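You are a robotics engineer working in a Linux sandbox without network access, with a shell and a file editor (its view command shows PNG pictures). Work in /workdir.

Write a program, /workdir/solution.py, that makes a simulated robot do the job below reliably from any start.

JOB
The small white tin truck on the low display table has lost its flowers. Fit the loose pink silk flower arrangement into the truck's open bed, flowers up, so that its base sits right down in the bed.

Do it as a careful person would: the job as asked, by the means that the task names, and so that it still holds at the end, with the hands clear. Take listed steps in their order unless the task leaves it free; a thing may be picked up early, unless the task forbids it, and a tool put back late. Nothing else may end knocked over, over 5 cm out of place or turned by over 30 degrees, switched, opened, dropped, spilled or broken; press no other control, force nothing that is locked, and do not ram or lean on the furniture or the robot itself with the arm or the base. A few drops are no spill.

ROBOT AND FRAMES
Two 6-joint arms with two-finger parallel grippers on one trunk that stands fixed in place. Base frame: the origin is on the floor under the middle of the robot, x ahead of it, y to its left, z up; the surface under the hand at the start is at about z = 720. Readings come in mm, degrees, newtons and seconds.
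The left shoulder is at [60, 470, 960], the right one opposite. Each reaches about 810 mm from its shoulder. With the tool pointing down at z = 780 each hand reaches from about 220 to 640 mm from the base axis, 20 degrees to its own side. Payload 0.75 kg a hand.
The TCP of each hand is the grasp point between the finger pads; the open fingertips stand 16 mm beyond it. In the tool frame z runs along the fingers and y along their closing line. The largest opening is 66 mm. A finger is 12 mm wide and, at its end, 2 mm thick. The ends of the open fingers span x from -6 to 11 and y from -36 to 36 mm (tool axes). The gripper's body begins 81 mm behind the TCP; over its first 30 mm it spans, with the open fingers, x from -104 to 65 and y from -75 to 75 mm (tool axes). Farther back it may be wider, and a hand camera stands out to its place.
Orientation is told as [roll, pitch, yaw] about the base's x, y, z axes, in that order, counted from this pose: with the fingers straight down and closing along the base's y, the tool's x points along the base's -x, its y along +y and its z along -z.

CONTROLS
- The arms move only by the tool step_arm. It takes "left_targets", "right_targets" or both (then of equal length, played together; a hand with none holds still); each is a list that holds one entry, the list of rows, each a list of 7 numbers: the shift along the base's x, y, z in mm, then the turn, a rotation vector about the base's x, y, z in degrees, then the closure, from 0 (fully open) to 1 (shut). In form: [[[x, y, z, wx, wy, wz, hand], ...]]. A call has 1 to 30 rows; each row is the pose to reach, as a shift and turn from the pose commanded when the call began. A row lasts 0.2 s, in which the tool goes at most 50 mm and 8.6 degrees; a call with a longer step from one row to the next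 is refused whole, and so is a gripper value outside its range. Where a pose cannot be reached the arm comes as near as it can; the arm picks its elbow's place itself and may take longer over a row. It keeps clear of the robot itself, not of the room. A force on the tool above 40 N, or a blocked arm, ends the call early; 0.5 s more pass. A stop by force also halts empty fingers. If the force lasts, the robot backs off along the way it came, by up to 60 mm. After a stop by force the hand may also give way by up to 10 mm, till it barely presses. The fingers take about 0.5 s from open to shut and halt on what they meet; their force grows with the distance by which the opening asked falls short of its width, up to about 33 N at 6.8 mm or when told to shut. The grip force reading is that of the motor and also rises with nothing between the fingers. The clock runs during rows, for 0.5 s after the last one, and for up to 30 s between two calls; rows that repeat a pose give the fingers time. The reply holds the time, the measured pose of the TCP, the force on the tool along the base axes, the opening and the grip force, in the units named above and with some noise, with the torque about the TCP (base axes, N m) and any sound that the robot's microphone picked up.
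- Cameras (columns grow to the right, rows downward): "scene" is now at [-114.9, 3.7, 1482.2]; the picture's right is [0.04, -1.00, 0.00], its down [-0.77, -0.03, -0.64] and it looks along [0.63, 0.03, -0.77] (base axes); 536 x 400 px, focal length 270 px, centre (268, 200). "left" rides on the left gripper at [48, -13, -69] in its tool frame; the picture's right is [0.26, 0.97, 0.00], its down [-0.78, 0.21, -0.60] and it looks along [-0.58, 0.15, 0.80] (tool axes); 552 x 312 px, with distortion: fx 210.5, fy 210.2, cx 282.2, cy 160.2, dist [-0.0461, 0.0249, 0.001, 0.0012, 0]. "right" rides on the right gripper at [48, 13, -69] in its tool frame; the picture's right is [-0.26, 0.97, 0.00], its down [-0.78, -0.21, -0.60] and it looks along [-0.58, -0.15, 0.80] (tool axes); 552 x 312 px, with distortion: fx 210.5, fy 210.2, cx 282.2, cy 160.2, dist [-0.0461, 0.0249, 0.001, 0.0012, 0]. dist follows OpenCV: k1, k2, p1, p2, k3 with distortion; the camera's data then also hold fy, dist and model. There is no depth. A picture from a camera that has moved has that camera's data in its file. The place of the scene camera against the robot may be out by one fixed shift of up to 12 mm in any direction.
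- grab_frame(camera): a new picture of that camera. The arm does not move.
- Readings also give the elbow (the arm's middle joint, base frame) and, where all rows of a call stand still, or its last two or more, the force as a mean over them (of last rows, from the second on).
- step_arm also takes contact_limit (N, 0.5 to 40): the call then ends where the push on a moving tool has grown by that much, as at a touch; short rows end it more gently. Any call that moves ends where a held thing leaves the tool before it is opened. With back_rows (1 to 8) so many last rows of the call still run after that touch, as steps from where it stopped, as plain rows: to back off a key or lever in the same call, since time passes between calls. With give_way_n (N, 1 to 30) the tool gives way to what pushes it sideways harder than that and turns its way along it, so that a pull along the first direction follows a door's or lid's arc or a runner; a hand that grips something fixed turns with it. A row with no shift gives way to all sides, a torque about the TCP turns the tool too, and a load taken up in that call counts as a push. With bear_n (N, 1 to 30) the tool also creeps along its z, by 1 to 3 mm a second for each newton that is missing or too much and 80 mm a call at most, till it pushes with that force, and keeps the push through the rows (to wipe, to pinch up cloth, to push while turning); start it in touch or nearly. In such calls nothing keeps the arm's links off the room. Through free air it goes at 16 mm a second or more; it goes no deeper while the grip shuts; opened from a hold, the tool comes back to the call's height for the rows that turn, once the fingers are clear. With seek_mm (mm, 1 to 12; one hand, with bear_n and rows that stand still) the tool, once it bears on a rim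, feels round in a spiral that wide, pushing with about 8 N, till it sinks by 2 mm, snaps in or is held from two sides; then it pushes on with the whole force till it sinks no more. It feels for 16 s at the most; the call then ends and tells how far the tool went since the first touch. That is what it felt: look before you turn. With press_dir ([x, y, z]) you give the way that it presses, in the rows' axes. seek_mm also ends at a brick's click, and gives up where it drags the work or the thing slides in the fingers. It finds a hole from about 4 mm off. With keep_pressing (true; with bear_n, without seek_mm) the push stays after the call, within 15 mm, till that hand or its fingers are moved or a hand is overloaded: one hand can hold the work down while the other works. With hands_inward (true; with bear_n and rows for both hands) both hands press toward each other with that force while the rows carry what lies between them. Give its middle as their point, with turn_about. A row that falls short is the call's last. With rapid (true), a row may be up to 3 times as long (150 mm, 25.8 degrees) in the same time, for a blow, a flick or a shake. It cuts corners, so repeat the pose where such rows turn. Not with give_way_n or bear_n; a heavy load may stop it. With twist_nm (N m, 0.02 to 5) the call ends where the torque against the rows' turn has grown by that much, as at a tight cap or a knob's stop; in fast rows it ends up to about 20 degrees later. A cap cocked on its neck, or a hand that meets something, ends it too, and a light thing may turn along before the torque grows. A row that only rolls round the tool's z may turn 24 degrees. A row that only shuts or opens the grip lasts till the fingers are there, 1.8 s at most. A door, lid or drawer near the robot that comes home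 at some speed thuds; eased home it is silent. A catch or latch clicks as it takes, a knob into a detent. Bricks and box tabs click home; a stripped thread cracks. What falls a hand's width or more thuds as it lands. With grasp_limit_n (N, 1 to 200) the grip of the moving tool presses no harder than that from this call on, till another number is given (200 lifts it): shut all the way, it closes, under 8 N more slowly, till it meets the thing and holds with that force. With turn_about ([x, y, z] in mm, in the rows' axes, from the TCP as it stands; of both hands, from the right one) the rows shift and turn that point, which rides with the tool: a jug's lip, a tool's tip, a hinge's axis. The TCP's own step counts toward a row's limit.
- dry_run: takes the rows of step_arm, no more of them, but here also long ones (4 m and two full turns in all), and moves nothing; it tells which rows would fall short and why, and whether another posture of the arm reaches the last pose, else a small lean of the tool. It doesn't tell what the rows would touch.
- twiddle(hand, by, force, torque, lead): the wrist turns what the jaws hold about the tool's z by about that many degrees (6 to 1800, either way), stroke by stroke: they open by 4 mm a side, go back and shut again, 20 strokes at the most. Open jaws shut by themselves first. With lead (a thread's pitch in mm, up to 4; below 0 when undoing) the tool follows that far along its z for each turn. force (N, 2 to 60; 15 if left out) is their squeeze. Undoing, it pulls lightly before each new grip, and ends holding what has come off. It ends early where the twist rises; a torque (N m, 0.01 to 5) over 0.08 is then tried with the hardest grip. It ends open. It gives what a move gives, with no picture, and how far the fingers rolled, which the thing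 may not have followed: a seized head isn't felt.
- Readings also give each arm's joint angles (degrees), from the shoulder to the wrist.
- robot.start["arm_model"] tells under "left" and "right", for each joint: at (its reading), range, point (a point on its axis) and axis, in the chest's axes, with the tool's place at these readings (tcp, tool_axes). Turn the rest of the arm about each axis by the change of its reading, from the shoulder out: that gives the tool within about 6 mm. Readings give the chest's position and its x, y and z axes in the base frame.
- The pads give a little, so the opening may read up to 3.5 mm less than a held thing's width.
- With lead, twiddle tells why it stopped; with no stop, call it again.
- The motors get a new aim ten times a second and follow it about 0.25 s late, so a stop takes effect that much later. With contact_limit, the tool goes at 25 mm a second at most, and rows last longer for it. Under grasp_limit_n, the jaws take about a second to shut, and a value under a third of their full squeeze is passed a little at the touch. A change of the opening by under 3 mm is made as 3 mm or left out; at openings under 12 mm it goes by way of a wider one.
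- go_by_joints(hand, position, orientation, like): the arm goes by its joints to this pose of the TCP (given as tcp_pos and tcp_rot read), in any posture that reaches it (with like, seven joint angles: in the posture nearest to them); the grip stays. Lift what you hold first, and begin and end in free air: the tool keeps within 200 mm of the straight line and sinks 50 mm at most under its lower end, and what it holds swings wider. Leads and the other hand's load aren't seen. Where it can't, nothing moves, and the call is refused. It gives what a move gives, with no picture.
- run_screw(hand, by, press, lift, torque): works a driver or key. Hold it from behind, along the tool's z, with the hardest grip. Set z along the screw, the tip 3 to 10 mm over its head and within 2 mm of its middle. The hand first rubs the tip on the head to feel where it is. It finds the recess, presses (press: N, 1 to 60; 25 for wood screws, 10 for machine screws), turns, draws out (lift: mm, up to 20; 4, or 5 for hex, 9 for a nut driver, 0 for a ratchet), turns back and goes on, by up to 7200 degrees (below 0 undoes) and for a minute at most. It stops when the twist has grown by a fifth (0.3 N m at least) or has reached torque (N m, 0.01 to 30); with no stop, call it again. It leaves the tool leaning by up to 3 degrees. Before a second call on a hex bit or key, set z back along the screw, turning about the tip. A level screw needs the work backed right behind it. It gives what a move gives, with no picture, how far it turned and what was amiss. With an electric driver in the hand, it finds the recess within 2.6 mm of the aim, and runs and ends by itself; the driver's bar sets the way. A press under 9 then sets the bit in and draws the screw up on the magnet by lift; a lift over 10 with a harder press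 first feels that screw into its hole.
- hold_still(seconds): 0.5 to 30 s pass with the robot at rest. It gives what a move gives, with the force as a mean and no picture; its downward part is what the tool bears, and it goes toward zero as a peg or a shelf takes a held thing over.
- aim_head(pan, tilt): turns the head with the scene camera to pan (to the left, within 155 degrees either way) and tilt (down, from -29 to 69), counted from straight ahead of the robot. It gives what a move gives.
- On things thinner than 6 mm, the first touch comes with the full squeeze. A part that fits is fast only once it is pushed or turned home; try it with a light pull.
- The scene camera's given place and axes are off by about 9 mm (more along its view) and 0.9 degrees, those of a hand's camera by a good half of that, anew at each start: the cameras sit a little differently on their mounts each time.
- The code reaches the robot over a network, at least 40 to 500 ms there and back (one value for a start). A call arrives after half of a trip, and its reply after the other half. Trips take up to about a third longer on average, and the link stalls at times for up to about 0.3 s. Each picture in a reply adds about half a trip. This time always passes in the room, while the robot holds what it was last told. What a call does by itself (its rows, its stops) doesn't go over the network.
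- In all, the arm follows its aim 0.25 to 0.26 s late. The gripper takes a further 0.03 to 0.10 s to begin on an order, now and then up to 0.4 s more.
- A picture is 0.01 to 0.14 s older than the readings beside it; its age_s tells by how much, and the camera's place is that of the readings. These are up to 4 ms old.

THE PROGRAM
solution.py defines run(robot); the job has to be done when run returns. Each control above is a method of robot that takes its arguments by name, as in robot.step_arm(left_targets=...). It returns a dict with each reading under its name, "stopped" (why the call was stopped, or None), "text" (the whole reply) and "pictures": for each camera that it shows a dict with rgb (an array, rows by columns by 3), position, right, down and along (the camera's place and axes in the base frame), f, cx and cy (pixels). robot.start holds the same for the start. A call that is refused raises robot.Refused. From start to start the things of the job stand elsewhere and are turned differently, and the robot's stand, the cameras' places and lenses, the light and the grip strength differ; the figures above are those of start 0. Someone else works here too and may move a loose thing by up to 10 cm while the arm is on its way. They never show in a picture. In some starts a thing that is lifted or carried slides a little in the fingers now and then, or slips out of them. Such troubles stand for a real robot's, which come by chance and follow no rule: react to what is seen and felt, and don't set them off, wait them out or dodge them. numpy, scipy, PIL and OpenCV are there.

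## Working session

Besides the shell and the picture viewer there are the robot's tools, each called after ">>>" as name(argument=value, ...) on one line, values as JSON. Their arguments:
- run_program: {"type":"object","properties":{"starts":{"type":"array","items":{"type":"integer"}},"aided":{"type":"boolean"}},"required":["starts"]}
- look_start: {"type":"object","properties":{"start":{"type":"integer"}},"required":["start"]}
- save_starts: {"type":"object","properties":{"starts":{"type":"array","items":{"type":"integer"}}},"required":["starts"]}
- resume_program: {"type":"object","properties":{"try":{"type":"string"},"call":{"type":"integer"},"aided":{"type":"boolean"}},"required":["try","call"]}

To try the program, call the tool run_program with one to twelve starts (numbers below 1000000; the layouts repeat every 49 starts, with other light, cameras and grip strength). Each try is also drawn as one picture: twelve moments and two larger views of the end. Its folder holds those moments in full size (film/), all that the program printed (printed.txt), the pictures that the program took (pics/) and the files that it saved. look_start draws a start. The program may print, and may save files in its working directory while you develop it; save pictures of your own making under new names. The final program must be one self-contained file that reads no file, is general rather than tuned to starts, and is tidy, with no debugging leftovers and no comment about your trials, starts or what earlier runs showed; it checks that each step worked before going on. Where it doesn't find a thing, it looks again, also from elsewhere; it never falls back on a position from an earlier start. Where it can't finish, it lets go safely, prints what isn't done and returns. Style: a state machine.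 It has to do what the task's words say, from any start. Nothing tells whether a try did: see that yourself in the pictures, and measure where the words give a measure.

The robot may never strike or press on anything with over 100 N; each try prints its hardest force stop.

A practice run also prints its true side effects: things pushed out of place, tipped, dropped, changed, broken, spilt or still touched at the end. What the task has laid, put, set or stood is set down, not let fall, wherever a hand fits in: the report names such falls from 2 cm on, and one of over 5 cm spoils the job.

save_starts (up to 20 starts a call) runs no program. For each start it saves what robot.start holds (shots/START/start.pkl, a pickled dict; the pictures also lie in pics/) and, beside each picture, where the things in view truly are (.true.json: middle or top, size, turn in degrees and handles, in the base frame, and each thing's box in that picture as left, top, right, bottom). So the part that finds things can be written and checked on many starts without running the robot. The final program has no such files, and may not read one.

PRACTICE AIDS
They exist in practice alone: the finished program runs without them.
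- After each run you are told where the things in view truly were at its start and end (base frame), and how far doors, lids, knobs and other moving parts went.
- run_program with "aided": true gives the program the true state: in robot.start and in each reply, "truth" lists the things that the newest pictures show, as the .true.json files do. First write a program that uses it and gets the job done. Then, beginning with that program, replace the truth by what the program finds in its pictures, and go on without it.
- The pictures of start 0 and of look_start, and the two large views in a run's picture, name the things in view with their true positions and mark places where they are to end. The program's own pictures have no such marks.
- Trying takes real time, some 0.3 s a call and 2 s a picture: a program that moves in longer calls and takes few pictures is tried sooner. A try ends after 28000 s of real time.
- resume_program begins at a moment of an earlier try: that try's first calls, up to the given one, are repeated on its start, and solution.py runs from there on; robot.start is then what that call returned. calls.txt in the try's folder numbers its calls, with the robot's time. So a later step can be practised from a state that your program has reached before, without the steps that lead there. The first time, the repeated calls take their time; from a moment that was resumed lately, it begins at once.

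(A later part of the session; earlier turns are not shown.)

```bash
cd /workdir/dev; cat job.py
```

```text
# ---------------------------------------------------------------- the job

BLOCK_CORNERS = np.array([(x, y, 0) for x in (-0.5, 0.5) for y in (-0.5, 0.5)]) * BLOCK
GOOD_TRUCK, GOOD_BLOSSOMS = 42, 5.5         # scores from which a fit is believed
FERN_THICKNESS = 7.7, 9.5           # the gap between fingers that have the fern by its thickest part
WEAK_HOLD = 7.3                     # under this gap the fern is on its way out of the fingers
LEAST_HOLD = 4.0                    # the fingers stay at least this far apart while they hold the fern
PATIENCE = 14                       # how often a state may be entered


class Stuck(Exception):
    """The job can't go on."""


class Lost(Exception):
    """The arrangement has left the fingers, or the watcher's sight."""


def side_heights(seen):
    """How high the block's right and left bottom edges are at the wheel arches."""
    return carry(seen, [[REAR_AXLE, side * BLOCK[1] / 2, 0] for side in (-1, 1)])[:, 2]


def in_bed(seen):
    return size(seen[:2, 3]) < 22 and seen[2, 3] < BED_RIM - 4


def roll_of(seen):
    return np.degrees(np.arcsin(seen[2, 1]))


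def wedged(seen):
    """Whether the block has gone down between the wheel arches."""
    return in_bed(seen) and abs(roll_of(seen)) < 4 and side_heights(seen).max() < ARCH_TOP - 4


def seated(seen):
    return in_bed(seen) and carry(seen, BLOCK_CORNERS)[:, 2].max() < BED_FLOOR + 4.5


class Job:
    """A state machine: each state is a method that returns the next one."""

    def __init__(self, robot):
        self.body = Body(robot)
        self.visits = Counter()
        self.truck = None           # the truck's pose as the scene camera has it
        self.truck_for = {}         # the same as each arm's own readings have it
        self.spot = None            # roughly where the flowers were last seen
        self.hand = None            # the hand that is at work
        self.flowers = None         # the arrangement's pose as that hand last saw it
        self.plan = None
        self.grip = None            # the tool's pose in the frame of the arrangement that it holds
        self.poor_grasps = 0
        self.grip_offset = 0        # how far along the fern the next grasp is moved after a poor one
        self.watches = []           # poses from which the watcher looks at the bed; the first is in use
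        self.watched = None         # the truck's pose as the watcher last saw it from there
        self.drift = np.eye(4)      # how far the work in the bed has moved the truck
        self.seen = None            # the arrangement's pose in the truck's frame as the watcher last saw it

    def run(self):
        state = self.survey
        while state:
            self.visits[state.__name__] += 1
            if self.visits[state.__name__] > PATIENCE:
                raise Stuck(f"the step '{state.__name__}' keeps failing")
            try:
                state = state()
            except Lost:
                state = self.recover

    # ------------------------------------------------------------ helpers

    def park(self, *hands):
        for hand in hands:
            self.body.closure[hand] = OPEN
        self.body.move({hand: [parking(hand)] for hand in hands}, speed=200)
        if WATCHER in hands:
            self.watched = None

    def go_and_look(self, hand, tool):
        self.body.closure[hand] = OPEN
        self.body.move({hand: [tool]}, speed=200)
        return self.body.look(hand)

    def overviews(self):
        """Pictures of the table, from ever more places."""
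        yield self.body.look("scene")
        for pan in (0, 30, -30):
            self.body.robot.aim_head(pan=pan, tilt=50)
            yield self.body.look("scene")
        for hand in HANDS:
            yield self.go_and_look(hand, parking(hand) @ pose(turn=(0, -15, 0)))

    def close_views(self, hand, target, leans, distances):
        """Pictures of the target by that hand's camera, from up to three sides."""
        for swing in (0, 30, -30):
            heading = bearing(hand, target) + swing
            for tool in itertools.islice(vantages(self.body, hand, target, [heading], leans, distances), 1):
                yield self.go_and_look(hand, tool)

    def see_flowers(self, view, expected=None):
        """Take the standing arrangement's pose from this picture; False if it isn't found."""
        frame, score = (None, 0) if expected is None else locate_hanging(view, expected, np.inf)
        if score < GOOD_BLOSSOMS + 3:
            frame, score = max((frame, score), locate_flowers(view, self.spot, 120), key=lambda fit: fit[1])
        if score < GOOD_BLOSSOMS:
            return False
        on_table = clearances(frame, self.truck_for[self.hand])[0] > -15 and tilt_of(frame) < 9
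        self.flowers = self.body.learn_bias(self.hand, frame) if on_table else frame
        self.spot = carry(self.flowers, FLOWER_MIDDLE)
        return True

    def holding(self):
        return self.body.closure[self.hand] == SHUT and self.body.gap(self.hand) >= LEAST_HOLD

    def held(self):
        """The pose of the arrangement that the hand holds."""
        return self.body.tool(self.hand) @ inverse(self.grip)

    def take_through(self, stops, **options):
        """Take the held arrangement through these poses; False if something stopped the arm."""
        tools = [stop @ self.grip for stop in stops]
        if not self.body.reaches(self.hand, *tools, spare=-4):
            raise Lost
        arrived = self.body.move({self.hand: tools}, **options)
        if not self.holding():
            raise Lost
        return arrived

    def pull_back(self):
        """How far to aim along the bed so as to undo the way that the truck has rolled."""
        return -np.clip(self.drift[0, 3], -8, 8)

    def nudge(self, *stops):
        """Ease the block through these places in the bed (y, z, roll), and watch where it gets to."""
        x = HOVER[0, 3] + 0.5 if self.seen[2, 3] > BED_RIM - 3 else self.pull_back()
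        stops = [self.truck_for[PLACER] @ pose([x, y, z], (roll, 0, 0.3 + 0.1 * abs(y))) for y, z, roll in stops]
        self.take_through(stops, speed=10, turn_rate=6, touching=True)
        self.watch_held()

    def sunk_to(self, height):
        """That height for the block, or one just under its present one if that is lower."""
        return min(height, self.seen[2, 3] - 0.3)

    def let_go(self):
        """Free the fern and rise straight off it."""
        self.spot = carry(self.held(), FLOWER_MIDDLE)
        self.body.set_fingers(self.hand, AJAR)
        self.body.move({self.hand: [raised(self.body.tool(self.hand), 55)]}, speed=80)
        self.body.set_fingers(self.hand, OPEN)

    def put_back(self):
        """Take the arrangement from the bed back to where it was picked up."""
        self.body.move({WATCHER: [parking(WATCHER)]}, speed=200)
        self.watched = None
        truck = self.truck_for[PLACER]
        here = inverse(truck) @ self.held()
        way_back = way_to_bed(self.flowers, truck)[::-1]
        stops = [raised(self.held(), max(ARRIVAL[2, 3] - here[2, 3], 0)), *way_back, raised(self.flowers, 30)]
        self.body.move({PLACER: [stop @ self.grip for stop in stops]}, speed=100)
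        self.body.move({PLACER: [raised(self.flowers, 4) @ self.grip]}, speed=30)

    def set_down(self):
        """Let go of the arrangement; if it hangs free, put it back first."""
        if self.holding() and self.plan.into_bed and not (self.seen is not None and in_bed(self.seen)):
            self.put_back()
        self.let_go()

    def bed_views(self):
        """The watcher's pictures of the bed: from where it is, then from its other places."""
        for _ in self.watches:
            if self.watched is None:
                self.body.move({WATCHER: self.watches[:1]}, speed=200)
            yield self.body.look(WATCHER)
            self.watches, self.watched = self.watches[1:] + self.watches[:1], None

    def watch_bed(self, *expected):
        """Let the watcher see the arrangement, which is near one of these poses in the truck's frame."""
        for view in self.bed_views():
            truck, score = track_truck(view, self.truck_for[WATCHER])
            if score < GOOD_TRUCK:
                continue
            if self.watched is not None:
                moved = inverse(self.watched) @ truck
                moved = upright(moved[:3, 3] * [1, 1, 0], yaw_of(moved))
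                self.drift, self.truck_for[PLACER] = self.drift @ moved, self.truck_for[PLACER] @ moved
            self.watched = self.truck_for[WATCHER] = truck
            rim = carry(truck, [0, 0, BED_RIM])[2]
            flowers, score = max((locate_hanging(view, truck @ guess, rim) for guess in expected), key=lambda fit: fit[1])
            if score >= GOOD_BLOSSOMS:
                self.seen = inverse(truck) @ flowers
                return
        raise Lost

    def watch_held(self):
        """Watch the held arrangement, and take up how it sits in the fingers and where the truck stands."""
        self.watch_bed(inverse(self.truck_for[PLACER]) @ self.held())
        tool = self.body.tool(PLACER)
        held = pose(tool[:3, 3], (self.truck_for[PLACER] @ self.seen)[:3, :3]) @ pose(-self.grip[:3, 3])
        self.grip, self.truck_for[PLACER] = inverse(held) @ tool, held @ inverse(self.seen)

    # ------------------------------------------------------------ states

    def survey(self):
        """With the hands out of the way, find the truck and the flowers."""
        self.park(*HANDS)
        self.spot = None
        for view in self.overviews():
            if self.truck is None:
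                truck, score = search_truck(view, TABLE)
                if score >= GOOD_TRUCK:
                    middle = view.at_height(view.project(carry(truck, TRUCK_MIDDLE)), TABLE + TRUCK_MIDDLE[2])[0]
                    self.truck = upright(middle, yaw_of(truck)) @ pose(-TRUCK_MIDDLE)
            if self.spot is None:
                self.spot = search_flowers(view, TABLE)
            if self.truck is not None and self.spot is not None:
                self.hand = max(HANDS, key=lambda hand: -size(self.spot - carry(MIRROR[hand], SHOULDER)))
                return self.sight_truck
        raise Stuck("the truck wasn't found" if self.truck is None else "the flowers weren't found")

    def sight_truck(self):
        """Let each hand see where the truck stands by its own readings."""
        for hand in (OTHER[self.hand], self.hand):
            for view in self.close_views(hand, carry(self.truck, BED_MIDDLE), (25, 35, 45), (320, 380, 440)):
                truck, score = locate_truck(view, self.truck)
                if score >= GOOD_TRUCK:
                    yaw = None if hand in self.truck_for else yaw_of(self.truck)
                    self.truck_for[hand] = self.body.learn_bias(hand, truck, yaw)
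                    break
            else:
                self.truck = None
                return self.survey
            if hand != self.hand:
                self.park(hand)
        return self.look

    def look(self):
        """Find the arrangement's pose from above."""
        for view in self.close_views(self.hand, self.spot, (0, 12, 24, 36), (200, 240)):
            if self.see_flowers(view):
                return self.choose
        return self.survey

    def choose(self):
        """Plan to take the arrangement into the bed, or else to a spot from where that can be done."""
        body, hand, other = self.body, self.hand, OTHER[self.hand]
        truck = self.truck_for[hand]
        self.plan = (plan_placing(body, self.flowers, truck, spare=2 if hand == PLACER else 8)
                     or plan_staging(body, self.flowers, truck, (hand, other))
                     or plan_placing(body, self.flowers, truck, grips=[FAR_GRIP]))
        if self.plan is None:
            raise Stuck("no hand can reach the arrangement's fern")
        if self.plan.hand != hand:
            self.spot = carry(self.truck_for[other] @ inverse(truck), self.spot)
            self.park(hand)
            self.hand = other
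            return self.look
        if self.plan.into_bed:
            at_bed = [truck @ stop @ self.plan.grip for stop in (ARRIVAL, SEATED)]
            self.watches, self.watched = list(watch_places(body, self.truck_for[WATCHER], at_bed)), None
            if not self.watches:
                raise Stuck("the other hand finds no place to watch the bed from")
            if in_bed(inverse(truck) @ self.flowers):
                body.move({PLACER: [raised(at_bed[0], 20)]})
                return self.inspect
            on_way = [stop @ self.plan.grip for stop in (self.flowers, *self.plan.path)]
            body.move({WATCHER: [standby(self.watches[0], on_way)]}, speed=200)
        return self.approach

    def approach(self):
        """Look again from close by, with the hand already turned for the grasp."""
        planned = self.flowers
        view = self.go_and_look(self.hand, facing(self.body, self.hand, planned @ self.plan.grip, self.spot, 175))
        if not self.see_flowers(view, planned):
            return self.look
        moved = step_between(planned, self.flowers)
        return self.choose if size(moved[:3]) > 30 or abs(moved[5]) > 12 else self.grasp

    def grasp(self):
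        """Put the fingers down on both sides of the fern and shut them; the gap tells how well they have it."""
        body, hand = self.body, self.hand
        self.grip = shifted(self.plan.grip, self.grip_offset * FERN_FORWARD)
        goal = self.flowers @ self.grip
        body.closure[hand] = AJAR
        body.move({hand: [raised(goal, 38)]})
        if body.settle(hand, goal):
            body.set_fingers(hand, SHUT)
            self.grip = inverse(self.flowers) @ body.tool(hand)
            gap, (thin, thick) = body.gap(hand), FERN_THICKNESS
            if thin - 0.6 * self.poor_grasps <= gap <= thick + 2 * self.poor_grasps and self.holding():
                self.poor_grasps = self.grip_offset = 0
                return self.lift if self.plan.into_bed else self.stage
            self.poor_grasps += 1
            self.grip_offset = np.clip(self.grip_offset + (3 if gap < thin else -4), -6, 6) if gap > 6.2 else 0
        self.let_go()
        return self.approach

    def stage(self):
        """Move the arrangement just over the table to the planned spot and set it down."""
        height = self.flowers[2, 3] - self.plan.path[0][2, 3]
        stops = [self.flowers] + [raised(stop, height) for stop in self.plan.path[1:]]
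        self.take_through([raised(stop, SKIM) for stop in stops])
        resting = self.held()
        self.take_through([raised(resting, self.flowers[2, 3] + 5 - resting[2, 3])], speed=40)
        self.let_go()
        return self.look

    def lift(self):
        """Lift the arrangement a little, to see that the hold is good."""
        if self.watched is not None:
            self.watch_held()
            return self.enter
        self.seen = None
        self.take_through([raised(self.flowers, 25)], speed=80)
        if self.body.gap(PLACER) > WEAK_HOLD or self.visits["lift"] > 4:
            return self.carry_over
        self.take_through([raised(self.flowers, 4)], speed=40)
        self.let_go()
        return self.approach

    def carry_over(self):
        """Carry the arrangement over the bed."""
        arrived = self.take_through(way_to_bed(self.held(), self.truck_for[PLACER]), speed=130)
        return self.align if arrived else self.carry_over

    def align(self):
        """Bring the block level and square just over the bed's opening."""
        for _ in range(10):
            self.watch_held()
            corners = carry(self.seen, BLOCK_CORNERS)
            if (np.abs(corners - carry(HOVER, BLOCK_CORNERS)).max(0) < [3.5, 2.6, 7.0]).all():
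                return self.enter
            lack = HOVER[2, 3] - 4 - corners[:, 2].min()
            stops = [raised(self.seen, lack), HOVER] if lack > 0 else [HOVER]
            self.take_through([self.truck_for[PLACER] @ stop for stop in stops], speed=25, turn_rate=12)
        return self.recover

    def enter(self):
        """Bring the block down through the bed's opening, or up from a failed try, to just over the wheel arches."""
        height = self.seen[2, 3]
        over_opening = [(-2, height - 2, -1)] if height > BED_RIM else []
        self.nudge(*over_opening, (-2, ARCH_TOP + 6.5, -1.5))
        if self.seen[2, 3] > BED_RIM - 3:
            return self.align
        if height < ARCH_TOP and self.seen[2, 3] < ARCH_TOP - 1 and abs(roll_of(self.seen)) < 4:
            return self.lower                       # the truck came up with the block, so it is between the arches
        return self.tip_in

    def tip_in(self):
        """Slide the block down the right wall till it rests on that arch, with its left side dipping past the other."""
        if self.body.gap(PLACER) < WEAK_HOLD - 1:
            return self.recover
        right = -6.5 - np.clip(self.drift[1, 3] - 4, 0, 8)
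        self.nudge((right, self.sunk_to(ARCH_TOP + 4.5), -3), (right, self.sunk_to(ARCH_TOP - 1), -3.5))
        if side_heights(self.seen)[1] > ARCH_TOP - 1 and self.seen[1, 3] < -1.5:
            self.nudge((-6, ARCH_TOP - 2.5, -3.5))
        return self.lean if side_heights(self.seen)[1] < ARCH_TOP - 1 else self.enter

    def lean(self):
        """With its right edge just clear, push the block against the left arch till the truck yields."""
        start = self.drift[1, 3]
        for _ in range(3):
            self.nudge((4, ARCH_TOP - 1.2, -3.5))
            if side_heights(self.seen)[1] > ARCH_TOP + 0.5:
                return self.enter
            if self.drift[1, 3] > start + 1.5:
                break
        return self.wedge

    def wedge(self):
        """Keep the block leaning on the left arch and level it, so that its right side goes down past the other."""
        for roll in (0.3, 0.8):
            self.nudge((6, self.sunk_to(ARCH_TOP - 4), roll))
            if wedged(self.seen) or roll_of(self.seen) > -1:
                break
        if not wedged(self.seen) and side_heights(self.seen)[1] < ARCH_TOP:
            self.nudge((3.5, ARCH_TOP - 9.5, 0.3))
        return self.lower if wedged(self.seen) else self.enter

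    def lower(self):
        """Push the block down between the arches for as long as the fern bears it."""
        while not seated(self.seen) and tilt_of(self.seen) < 3.5:
            height = self.seen[2, 3]
            self.nudge((0, max(height - 11, BED_FLOOR - 2), 0))
            if self.seen[2, 3] > height - 4:
                break
        self.let_go()
        return self.inspect

    def inspect(self):
        """With the hand off it, see how the arrangement sits in the bed; only the arches keep it from tipping."""
        self.watch_bed(*RESTING)
        if seated(self.seen):
            return self.finish
        if in_bed(self.seen) and abs(roll_of(self.seen)) < 5:
            return self.press
        self.flowers = self.truck_for[PLACER] @ self.seen
        self.spot = carry(self.flowers, FLOWER_MIDDLE)
        self.plan = plan_placing(self.body, self.flowers, self.truck_for[PLACER]) or self.plan
        return self.approach

    def press(self):
        """Press the arrangement home with the shut fingers on its pumpkin."""
        body = self.body
        body.closure[PLACER] = SHUT
        truck, start = self.truck_for[PLACER], self.seen[2, 3]
        top = pressing_pose(body, truck @ self.seen)
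        body.move({PLACER: [raised(top, 40)]}, speed=80)
        body.move({PLACER: [raised(top, 12)]}, speed=40)
        top = shifted(top, 0.5 * self.pull_back() * truck[:3, 0])
        for _ in range(5):
            height = self.seen[2, 3]
            body.move({PLACER: [raised(top, max(height - 16, BED_FLOOR - 7) - start)]}, speed=15, touching=True)
            self.watch_bed(raised(self.seen, -min(10, height - BED_FLOOR)), SEATED)
            if seated(self.seen) or self.seen[2, 3] > height - 2:
                break
        body.move({PLACER: [raised(body.tool(PLACER), 60)]}, speed=60)
        return self.inspect

    def recover(self):
        """Get the hand off the arrangement and look for it anew."""
        if self.body.closure[self.hand] == OPEN:
            return self.survey
        self.set_down()
        return self.survey if self.watched is None else self.inspect

    def finish(self):
        self.park(*HANDS)

    def give_up(self):
        """Set down what is held and take the hands away."""
        if self.hand and self.body.closure[self.hand] != OPEN:
            self.set_down()
        self.park(*HANDS)


def run(robot):
    job = Job(robot)
    try:
        job.run()
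    except (Stuck, robot.Refused) as reason:
        print("Not done: the flowers don't sit in the truck's bed, because", reason)
        job.give_up()
```

```bash
cd /workdir/dev; cat geom.py arms.py plan.py
```

```text
import itertools
from collections import Counter, namedtuple

import cv2
import numpy as np
from numpy.lib.stride_tricks import sliding_window_view
from scipy.interpolate import interp1d
from scipy.ndimage import gaussian_filter1d, map_coordinates
from scipy.optimize import least_squares
from scipy.spatial.transform import Rotation


# ---------------------------------------------------------------- poses (4 x 4, mm, degrees)

def pose(position=(0, 0, 0), turn=(0, 0, 0)):
    """A pose from a position and a rotation vector or matrix."""
    out = np.eye(4)
    out[:3, :3] = turn if np.ndim(turn) == 2 else Rotation.from_rotvec(turn, degrees=True).as_matrix()
    out[:3, 3] = position
    return out


def upright(position, yaw):
    return pose(position, (0, 0, yaw))


def carry(frame, points):
    return np.asarray(points, float) @ frame[:3, :3].T + frame[:3, 3]


def shifted(frame, shift):
    return pose(shift) @ frame


def turned(frame, turn):
    """The pose turned about its own origin by a rotation matrix in the base's axes."""
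    return pose(frame[:3, 3], turn @ frame[:3, :3])


def step_between(start, goal):
    """The shift and the rotation vector from one pose to another, as six numbers."""
    turn = Rotation.from_matrix(goal[:3, :3] @ start[:3, :3].T)
    return np.r_[goal[:3, 3] - start[:3, 3], turn.as_rotvec(degrees=True)]


def wrapped(angle):
    return (angle + 180) % 360 - 180


def yaw_of(frame):
    return np.degrees(np.arctan2(frame[1, 0] - frame[0, 1], frame[0, 0] + frame[1, 1]))


def tilt_of(frame):
    return np.degrees(np.arccos(np.clip(frame[2, 2], -1, 1)))


def unit(vectors):
    return vectors / np.maximum(np.linalg.norm(vectors, axis=-1, keepdims=True), 1e-9)


inverse = np.linalg.inv
size = np.linalg.norm


# ---------------------------------------------------------------- pictures

class View:
    """A picture with its lens and the pose of its camera."""

    def __init__(self, picture, frame=None):
        self.rgb = np.asarray(picture["rgb"], np.float32)
        self.grey = self.rgb.mean(2)
        self.log_grey = np.log(self.grey + 20)
        self.focal = picture["f"]
        self.lens = np.array([[self.focal, 0, picture["cx"]],
                              [0, picture.get("fy", self.focal), picture["cy"]], [0, 0, 1]])
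        self.dist = np.array(picture.get("dist", np.zeros(5)), float)
        if frame is None:
            axes = np.array([picture["right"], picture["down"], picture["along"]]).T
            frame = pose(picture["position"], Rotation.from_matrix(axes).as_matrix())
        self.frame = frame
        self.eye = frame[:3, 3]

    def depth(self, points):
        return (points - self.eye) @ self.frame[:3, 2]

    def project(self, points):
        local = (points - self.eye) @ self.frame[:3, :3]
        x, y = np.moveaxis(np.clip(local[..., :2] / np.maximum(local[..., 2:], 1), -2, 2), -1, 0)
        k1, k2, p1, p2, k3 = self.dist
        r2 = x * x + y * y
        gain = 1 + r2 * (k1 + r2 * (k2 + r2 * k3))
        flat = np.stack([x * gain + 2 * p1 * x * y + p2 * (r2 + 2 * x * x),
                         y * gain + 2 * p2 * x * y + p1 * (r2 + 2 * y * y)], -1)
        return flat * self.lens.diagonal()[:2] + self.lens[:2, 2]

    def rays(self, pixels):
        flat = cv2.undistortPoints(np.reshape(pixels, (-1, 1, 2)).astype(float), self.lens, self.dist)[:, 0]
        return np.c_[flat, np.ones(len(flat))] @ self.frame[:3, :3].T

    def at_height(self, pixels, height):
        """Where the rays through these pixels come down to that height."""
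        rays = self.rays(pixels)
        return self.eye + rays * ((height - self.eye[2]) / np.minimum(rays[:, 2:], -1e-3))

    def shows(self, pixels, margin=2):
        limit = np.array(self.rgb.shape[1::-1]) - 1 - margin
        return ((pixels >= margin) & (pixels <= limit)).all(-1)


def sample(image, pixels):
    return map_coordinates(image, np.moveaxis(pixels[..., ::-1], -1, 0), order=1, mode="nearest")


def blur(image, sigma):
    return cv2.GaussianBlur(image, (0, 0), sigma)


def slopes(image, sigma):
    return [cv2.Sobel(blur(image, sigma), cv2.CV_32F, *way) / 8 for way in ((1, 0), (0, 1))]


# ---------------------------------------------------------------- the arms

HANDS = ("left", "right")
OTHER = dict(zip(HANDS, HANDS[::-1]))
OPEN, AJAR, SHUT = 0.0, 0.55, 1.0
SHOULDER = np.array([60.0, -470.0, 960.0])          # the right one; the left arm is reckoned as its mirror image
MIRROR = {"left": np.diag([1.0, -1, 1, 1]), "right": np.eye(4)}
UPPER_ARM, FOREARM, WRIST_TO_TCP, ELBOW_CRANK = 305.9, 300.0, 199.7, 11.23
JOINT_LOW, JOINT_HIGH = np.array([-100, -95, 24, -110, 12, -165]), np.array([120, 66, 165, 110, 120, 165])
JOINT_PLAY = np.array([0.16, 1.22, 0.6, 0.15, 0.3, 0.2])      # how far friction lets each joint trail its aim
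DOWN = pose(turn=np.diag([-1.0, 1.0, -1.0]))
QUARTER = Rotation.from_euler("y", 90, degrees=True)


def pointing(position, heading, lean):
    """A tool pose whose fingers lean from straight down toward the heading, with the camera behind them."""
    return upright(position, heading) @ pose(turn=(0, -lean, 0)) @ DOWN


def joints_for(hand, tool):
    """The six joint angles that put the tool there; the arm is stretched where that is too far."""
    tool = MIRROR[hand] @ tool @ MIRROR[hand]
    wrist = tool[:3, 3] - WRIST_TO_TCP * tool[:3, 2] - SHOULDER
    span = np.clip(size(wrist), 50, UPPER_ARM + FOREARM - 0.01)
    base = np.degrees(np.arctan2(wrist[1], wrist[0]))
    rise = np.degrees(np.arctan2(wrist[2], size(wrist[:2])))
    at_shoulder = np.degrees(np.arccos((UPPER_ARM ** 2 + span ** 2 - FOREARM ** 2) / (2 * UPPER_ARM * span)))
    at_elbow = np.degrees(np.arccos((UPPER_ARM ** 2 + FOREARM ** 2 - span ** 2) / (2 * UPPER_ARM * FOREARM)))
    shoulder, elbow = 90 - ELBOW_CRANK - rise - at_shoulder, 180 + ELBOW_CRANK - at_elbow
    forearm = Rotation.from_euler("ZY", [base, shoulder + elbow - 90], degrees=True)
    in_forearm = forearm.inv() * Rotation.from_matrix(tool[:3, :3]) * QUARTER.inv()
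    return np.r_[base, shoulder, elbow, in_forearm.as_euler("XYX", degrees=True)]


def tool_at(hand, joints):
    base, shoulder, elbow = joints[:3]
    upper = Rotation.from_euler("ZY", [base, shoulder + ELBOW_CRANK - 90], degrees=True)
    forearm = Rotation.from_euler("ZY", [base, shoulder + elbow - 90], degrees=True)
    axes = (forearm * Rotation.from_euler("XYX", joints[3:], degrees=True) * QUARTER).as_matrix()
    position = SHOULDER + upper.apply([UPPER_ARM, 0, 0]) + forearm.apply([FOREARM, 0, 0]) + WRIST_TO_TCP * axes[:, 2]
    return MIRROR[hand] @ pose(position, axes) @ MIRROR[hand]


def leeway(hand, tool):
    """By how many degrees the tightest joint stays inside its comfortable range; below 0 if out of reach."""
    joints = joints_for(hand, tool)
    return min((joints - JOINT_LOW).min(), (JOINT_HIGH - joints).min())


def route(hand, stops, speed, turn_rate):
    """Tool poses 0.2 s apart on straight lines through the stops, starting and ending gently."""
    joints = np.array([joints_for(hand, stop) for stop in stops])
    places = np.array([stop[:3, 3] for stop in stops])
    times = np.maximum(size(np.diff(places, axis=0), axis=1) / speed,
                       size(np.diff(joints[:, [0, 3, 4, 5]], axis=0), axis=1) / turn_rate)
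    times = np.r_[0, np.cumsum(times + 1e-3)]
    share = np.linspace(0, 1, int(times[-1] / 0.2) + 3)[1:]
    moments = times[-1] * np.minimum(share * (0.6 + share * (2.05 - 1.65 * share)), 1)
    between = interp1d(times, np.c_[places, joints], axis=0)(moments)
    return [pose(row[:3], tool_at(hand, row[3:])[:3, :3]) for row in between]


def row_steps(start, goal):
    """Poses on the way to the goal, no farther apart than a row may step."""
    shift, turn = np.split(step_between(start, goal), 2)
    count = int(max(size(shift) / 48, size(turn) / 8.2)) + 1
    return [pose(start[:3, 3] + share * shift, pose(turn=share * turn)[:3, :3] @ start[:3, :3])
            for share in np.arange(1, count + 1) / count]


class Body:
    """The robot with its latest readings.

    The hands truly stand some degrees off their readings, so tool poses here include what the pictures have shown
    of that bias. Moves are aimed from the measured pose and lead each joint by its play."""

    def __init__(self, robot):
        self.robot = robot
        self.reading = robot.start
        self.closure = dict.fromkeys(HANDS, OPEN)
        self.lead = {hand: np.zeros(6) for hand in HANDS}
        self.bias = {hand: np.eye(3) for hand in HANDS}
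        self.mount, self.mount_trust = {}, {}
        for hand in HANDS:
            picture = robot.start["pictures"][hand]
            self.mount[hand], self.mount_trust[hand] = inverse(self.tool(hand)) @ View(picture).frame, 0.5
            self.check_mount(hand, picture)

    def check_mount(self, hand, picture):
        if self.mount_trust[hand] < 0.9 and self.closure[hand] == OPEN:
            mount, trust = calibrate_mount(picture, self.mount[hand])
            if trust > self.mount_trust[hand]:
                self.mount[hand], self.mount_trust[hand] = mount, trust

    def tool_read(self, hand):
        turn = Rotation.from_euler("xyz", self.reading[hand + "_tcp_rot"], degrees=True)
        return pose(self.reading[hand + "_tcp_pos"], turn.as_matrix()) @ DOWN

    def tool(self, hand):
        return turned(self.tool_read(hand), self.bias[hand])

    def gap(self, hand):
        return self.reading[hand + "_finger_gap"]

    def reaches(self, hand, *tools, spare=2):
        return all(leeway(hand, turned(tool, self.bias[hand].T)) >= spare for tool in tools)

    def look(self, camera):
        picture = self.robot.grab_frame(camera=camera)["pictures"][camera]
        if camera not in HANDS:
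            return View(picture)
        self.check_mount(camera, picture)
        return View(picture, self.tool(camera) @ self.mount[camera])

    def learn_bias(self, hand, seen, yaw=None):
        """Take up the bias shown by a thing that stands level (at that yaw); gives the thing's corrected pose."""
        turn = upright(np.zeros(3), yaw_of(seen) if yaw is None else yaw)[:3, :3] @ seen[:3, :3].T
        self.bias[hand] = turn @ self.bias[hand]
        tcp = self.tool(hand)[:3, 3]
        return pose(tcp, turn) @ shifted(seen, -tcp)

    def send(self, rows):
        targets = {hand + "_targets": [[[*map(float, row), self.closure[hand]] for row in rows[hand]]] for hand in rows}
        self.reading = self.robot.step_arm(**targets)
        return not self.reading["stopped"]

    def set_fingers(self, hand, closure):
        self.closure[hand] = closure
        self.send({hand: np.zeros((2, 6))})

    def aims_through(self, hand, goals, speed, turn_rate):
        """The poses to aim at row by row, from the present one on, and the joints' angles and leads in the end."""
        stops = [self.tool_read(hand)] + [turned(goal, self.bias[hand].T) for goal in goals]
        joints, lead = joints_for(hand, stops[0]), self.lead[hand]
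        aims = [tool_at(hand, joints + lead)]
        for tool in route(hand, stops, speed, turn_rate):
            joints, before = joints_for(hand, tool), joints
            lead = np.clip(lead + 8 * (joints - before), -JOINT_PLAY, JOINT_PLAY)
            aims += row_steps(aims[-1], tool_at(hand, joints + lead))
        return aims, joints, lead

    def move(self, paths, speed=160, turn_rate=36, touching=False):
        """Take each of these hands through its list of tool poses; False if something stopped the arms.

        What a joint falls short is made up for by the next move, unless the hand is meant to be touching."""
        plans = {hand: self.aims_through(hand, goals, speed, turn_rate) for hand, goals in paths.items()}
        count = max(len(aims) for aims, _, _ in plans.values())
        for first in range(0, count - 1, 30):
            parts = {hand: (aims + aims[-1:] * count)[first:min(first + 31, count)] for hand, (aims, _, _) in plans.items()}
            if not self.send({hand: [step_between(part[0], aim) for aim in part[1:]] for hand, part in parts.items()}):
                self.lead.update({hand: np.zeros(6) for hand in paths})
                return False
        for hand, (_, joints, lead) in plans.items():
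            short = joints - joints_for(hand, self.tool_read(hand))
            if not touching:
                short = np.clip(lead + short, -JOINT_PLAY, JOINT_PLAY) - lead
            self.lead[hand] = lead + np.where(short * lead < 0, 0.3 * short, short)
        return True

    def settle(self, hand, goal):
        """Go slowly to this pose, and again while the hand comes to rest beside it; False if it doesn't get there."""
        for tolerance in (2, 3, 3.5, 4.5):
            self.move({hand: [goal]}, speed=40, turn_rate=12)
            error = size(step_between(self.tool(hand), goal))
            if not tolerance < error < 14:
                break
        return error < 6


# ---------------------------------------------------------------- planning

TABLE = 720.0
PLATFORM_EDGE = 180.0               # the robot's own platform reaches this far over the table
# The arrangement is held by its upright fern, the only part that is both narrow and firm: (heading, lean) of the hand.
FERN = np.array([-36.8, 1.0, 120.5])
FERN_FORWARD = np.array([0.95, -0.32, 0.0])
PLACING_GRIPS = [(-19, 10), (-19, 15), (-19, 20), (-19, 0), (-19, 26)]
FAR_GRIP = (-19, 33)
GRIPS = PLACING_GRIPS + [(161, 0), (161, -10), (161, 10), (-19, -10), (161, -20), (161, -27), FAR_GRIP]
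PUMPKIN_TOP = np.array([0.0, -6.0, 126.0])          # the firm place to press on, nearly over the wheel arches
PLACER, WATCHER = HANDS             # one hand lowers the arrangement into the bed, the other one's camera guides it
FOOTPRINT = np.array([(x, side * y, 0) for side in (1, -1) for x, y in
                      [(-87, 10), (-82, 35), (-70, 60), (-45, 68), (-20, 72), (15, 68), (45, 62), (70, 60), (93, 52)]])
# Poses of the arrangement in the truck's frame.
ARRIVAL = pose([-22, 0, BED_RIM + 33])
HOVER = pose([1.0, -1.5, BED_RIM + 12])
SEATED = pose([0.5, 0, BED_FLOOR])
RESTING = [SEATED, pose([0, 0, 58]), pose([0, -3, 69], (-8, -4, 0)), pose([0, 3, 69], (8, -4, 0))]
BED_MIDDLE = np.array([-10.0, 0.0, BED_RIM + 22])
SKIM = 16.0                         # how high it is carried while it is moved about on the table

Plan = namedtuple("Plan", "hand grip path into_bed")


def grip_pose(heading, lean):
    """The tool's pose in the arrangement's frame: fingertips at the fern's foot, pads across its thickest part."""
    return pointing(FERN, heading, lean) @ pose([-5, 0, -12])


def pressing_pose(body, flowers):
    """The placer's pose with the tips of its shut fingers on the pumpkin, as upright as its reach allows."""
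    tools = [pointing(carry(flowers, PUMPKIN_TOP), yaw_of(flowers) - 19, lean) @ pose([-3, 0, -16])
             for lean in range(10, 41, 5)]
    return next((tool for tool in tools if body.reaches(PLACER, raised(tool, 40), raised(tool, -40))), tools[-1])


def raised(frame, height):
    return shifted(frame, [0, 0, height])


def bearing(hand, place):
    """The heading from that arm's shoulder to the place."""
    x, y = (place - carry(MIRROR[hand], SHOULDER))[:2]
    return np.degrees(np.arctan2(y, x))


def parking(hand):
    place = carry(MIRROR[hand], [300, -350, 1060])
    return pointing(place, bearing(hand, place), 0)


def facing(body, hand, tool, target, distance):
    """The tool moved, without turning, to where its camera has the target ahead of the fingertips."""
    mount = body.mount[hand]
    sight = mount[:3, :3] @ unit(np.array([0, -0.33, 1]))
    return pose(target, tool[:3, :3]) @ pose(-distance * sight - mount[:3, 3])


def vantages(body, hand, target, headings, leans, distances):
    """Tool poses within reach that show the target."""
    tools = (facing(body, hand, pointing(target, heading, lean), target, distance)
             for distance, lean, heading in itertools.product(distances, leans, headings))
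    return (tool for tool in tools if body.reaches(hand, tool, spare=6))


def hands_apart(tool, *others):
    """The least distance between the grippers' bodies' middles."""
    return min(size(carry(tool, [0, 0, -110]) - carry(other, [0, 0, -110])) for other in others)


def clearances(flowers, truck):
    """How far the arrangement's outline stays from the truck and from the platform; below 0 where they overlap."""
    points = carry(flowers, FOOTPRINT)
    beyond = np.abs(carry(inverse(truck), points)[:, :2] - [88, 0]) - [150, 64]
    from_truck = size(np.maximum(beyond, 0), axis=1) + np.minimum(beyond.max(1), 0)
    return np.array([from_truck.min(), points[:, 0].min() - PLATFORM_EDGE])


def way_to_bed(flowers, truck):
    """The arrangement's poses on the way up and over the bed, coming from behind the cab."""
    start = inverse(truck) @ flowers
    (x, y, z), yaw, height = start[:3, 3], yaw_of(start), ARRIVAL[2, 3]
    above = upright([x, y, max(z, height - 12)], yaw)
    beside = upright([min(x, -30), np.clip(y, -110, 110), height], yaw / 2)
    return [truck @ stop for stop in (above, beside, ARRIVAL)]


def plan_placing(body, flowers, truck, spare=2, grips=PLACING_GRIPS):
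    """A plan to take the arrangement straight into the bed, if that is a short way that the placer can go."""
    start = inverse(truck) @ flowers
    if abs(yaw_of(start)) > 55 or start[0, 3] > 60 or size(start[:2, 3]) > 290:
        return None
    path = way_to_bed(flowers, truck)
    stops = [raised(flowers, 55), flowers, *path, truck @ HOVER, truck @ SEATED]
    for margin, grip in itertools.product(sorted({max(spare, 9), spare}, reverse=True), itertools.starmap(grip_pose, grips)):
        if body.reaches(PLACER, *(stop @ grip for stop in stops), spare=margin):
            return Plan(PLACER, grip, path, True)
    return None


def staging_spots(body, flowers, truck):
    """Poses on the table near the truck from which the placer can take the arrangement into the bed; best first."""
    spots = []
    for x, y, yaw in itertools.product(range(-220, 61, 10), range(-220, 221, 20), range(-45, 46, 15)):
        spot = truck @ upright([x, y, 0], yaw)
        spot[2, 3] = flowers[2, 3]
        room = clearances(spot, truck).min()
        spots.append((size([x, y]) + abs(yaw) + 0.2 * size(spot[:3, 3] - flowers[:3, 3]) - 2 * min(room, 55), room, spot))
    spots.sort(key=lambda entry: entry[0])
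    return (spot for least_room, spare in ((35, 14), (30, 14), (30, 7), (22, 2)) for _, room, spot in spots
            if room >= least_room and plan_placing(body, spot, truck, spare))


def skimming_ways(flowers, spot, truck):
    """Paths just over the table from the arrangement's pose to the spot that keep clear of the truck."""
    turn = wrapped(yaw_of(spot) - yaw_of(flowers))
    least = np.min([(25, 25), clearances(flowers, truck) - 4, clearances(spot, truck) - 1], axis=0)
    away = unit((flowers[:3, 3] - carry(truck, TRUCK_MIDDLE)) * [1, 1, 0])
    for detour, angle in itertools.product((0, 30, 60), (turn, turn - 360 * np.sign(turn))):
        shares = np.linspace(0, 1, max(6, int(abs(angle) / 20) + 2))
        path = [upright(flowers[:3, 3] + share * (spot - flowers)[:3, 3] + detour * np.sin(np.pi * share) * away,
                        yaw_of(flowers) + share * angle) for share in shares]
        if abs(angle) < 240 and all((clearances(stop, truck) >= least).all() for stop in path):
            yield path


def plan_staging(body, flowers, truck, hands):
    """A plan to move the arrangement along the table to a staging spot."""
    picks = [(hand, grip) for hand in hands for grip in itertools.starmap(grip_pose, GRIPS)
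             if body.reaches(hand, flowers @ grip, raised(flowers, 55) @ grip)]
    for spot in staging_spots(body, flowers, truck) if picks else ():
        for path, (hand, grip) in itertools.product(skimming_ways(flowers, spot, truck), picks):
            if body.reaches(hand, *(raised(stop, SKIM) @ grip for stop in path[::-1]), raised(spot, 55) @ grip):
                return Plan(hand, grip, path, False)
    return None


def watch_places(body, truck, placer_tools):
    """Poses from which the watcher sees the bed and keeps clear of the placer; best first."""
    for heading in yaw_of(truck) + np.array([55, 64, 47, 72, 40]):
        tools = vantages(body, WATCHER, carry(truck, BED_MIDDLE), [heading], (40, 45, 50), (305, 330, 360, 390))
        yield from itertools.islice((tool for tool in tools if hands_apart(tool, *placer_tools) > 222), 1)


def standby(watch, placer_tools):
    """The watcher's pose swung aside about its shoulder till it is well out of the placer's way."""
    swung = (upright(SHOULDER, -swing) @ shifted(watch, -SHOULDER) for swing in range(0, 61, 5))
    return next((tool for tool in swung if hands_apart(tool, *placer_tools) > 280), parking(WATCHER))
```

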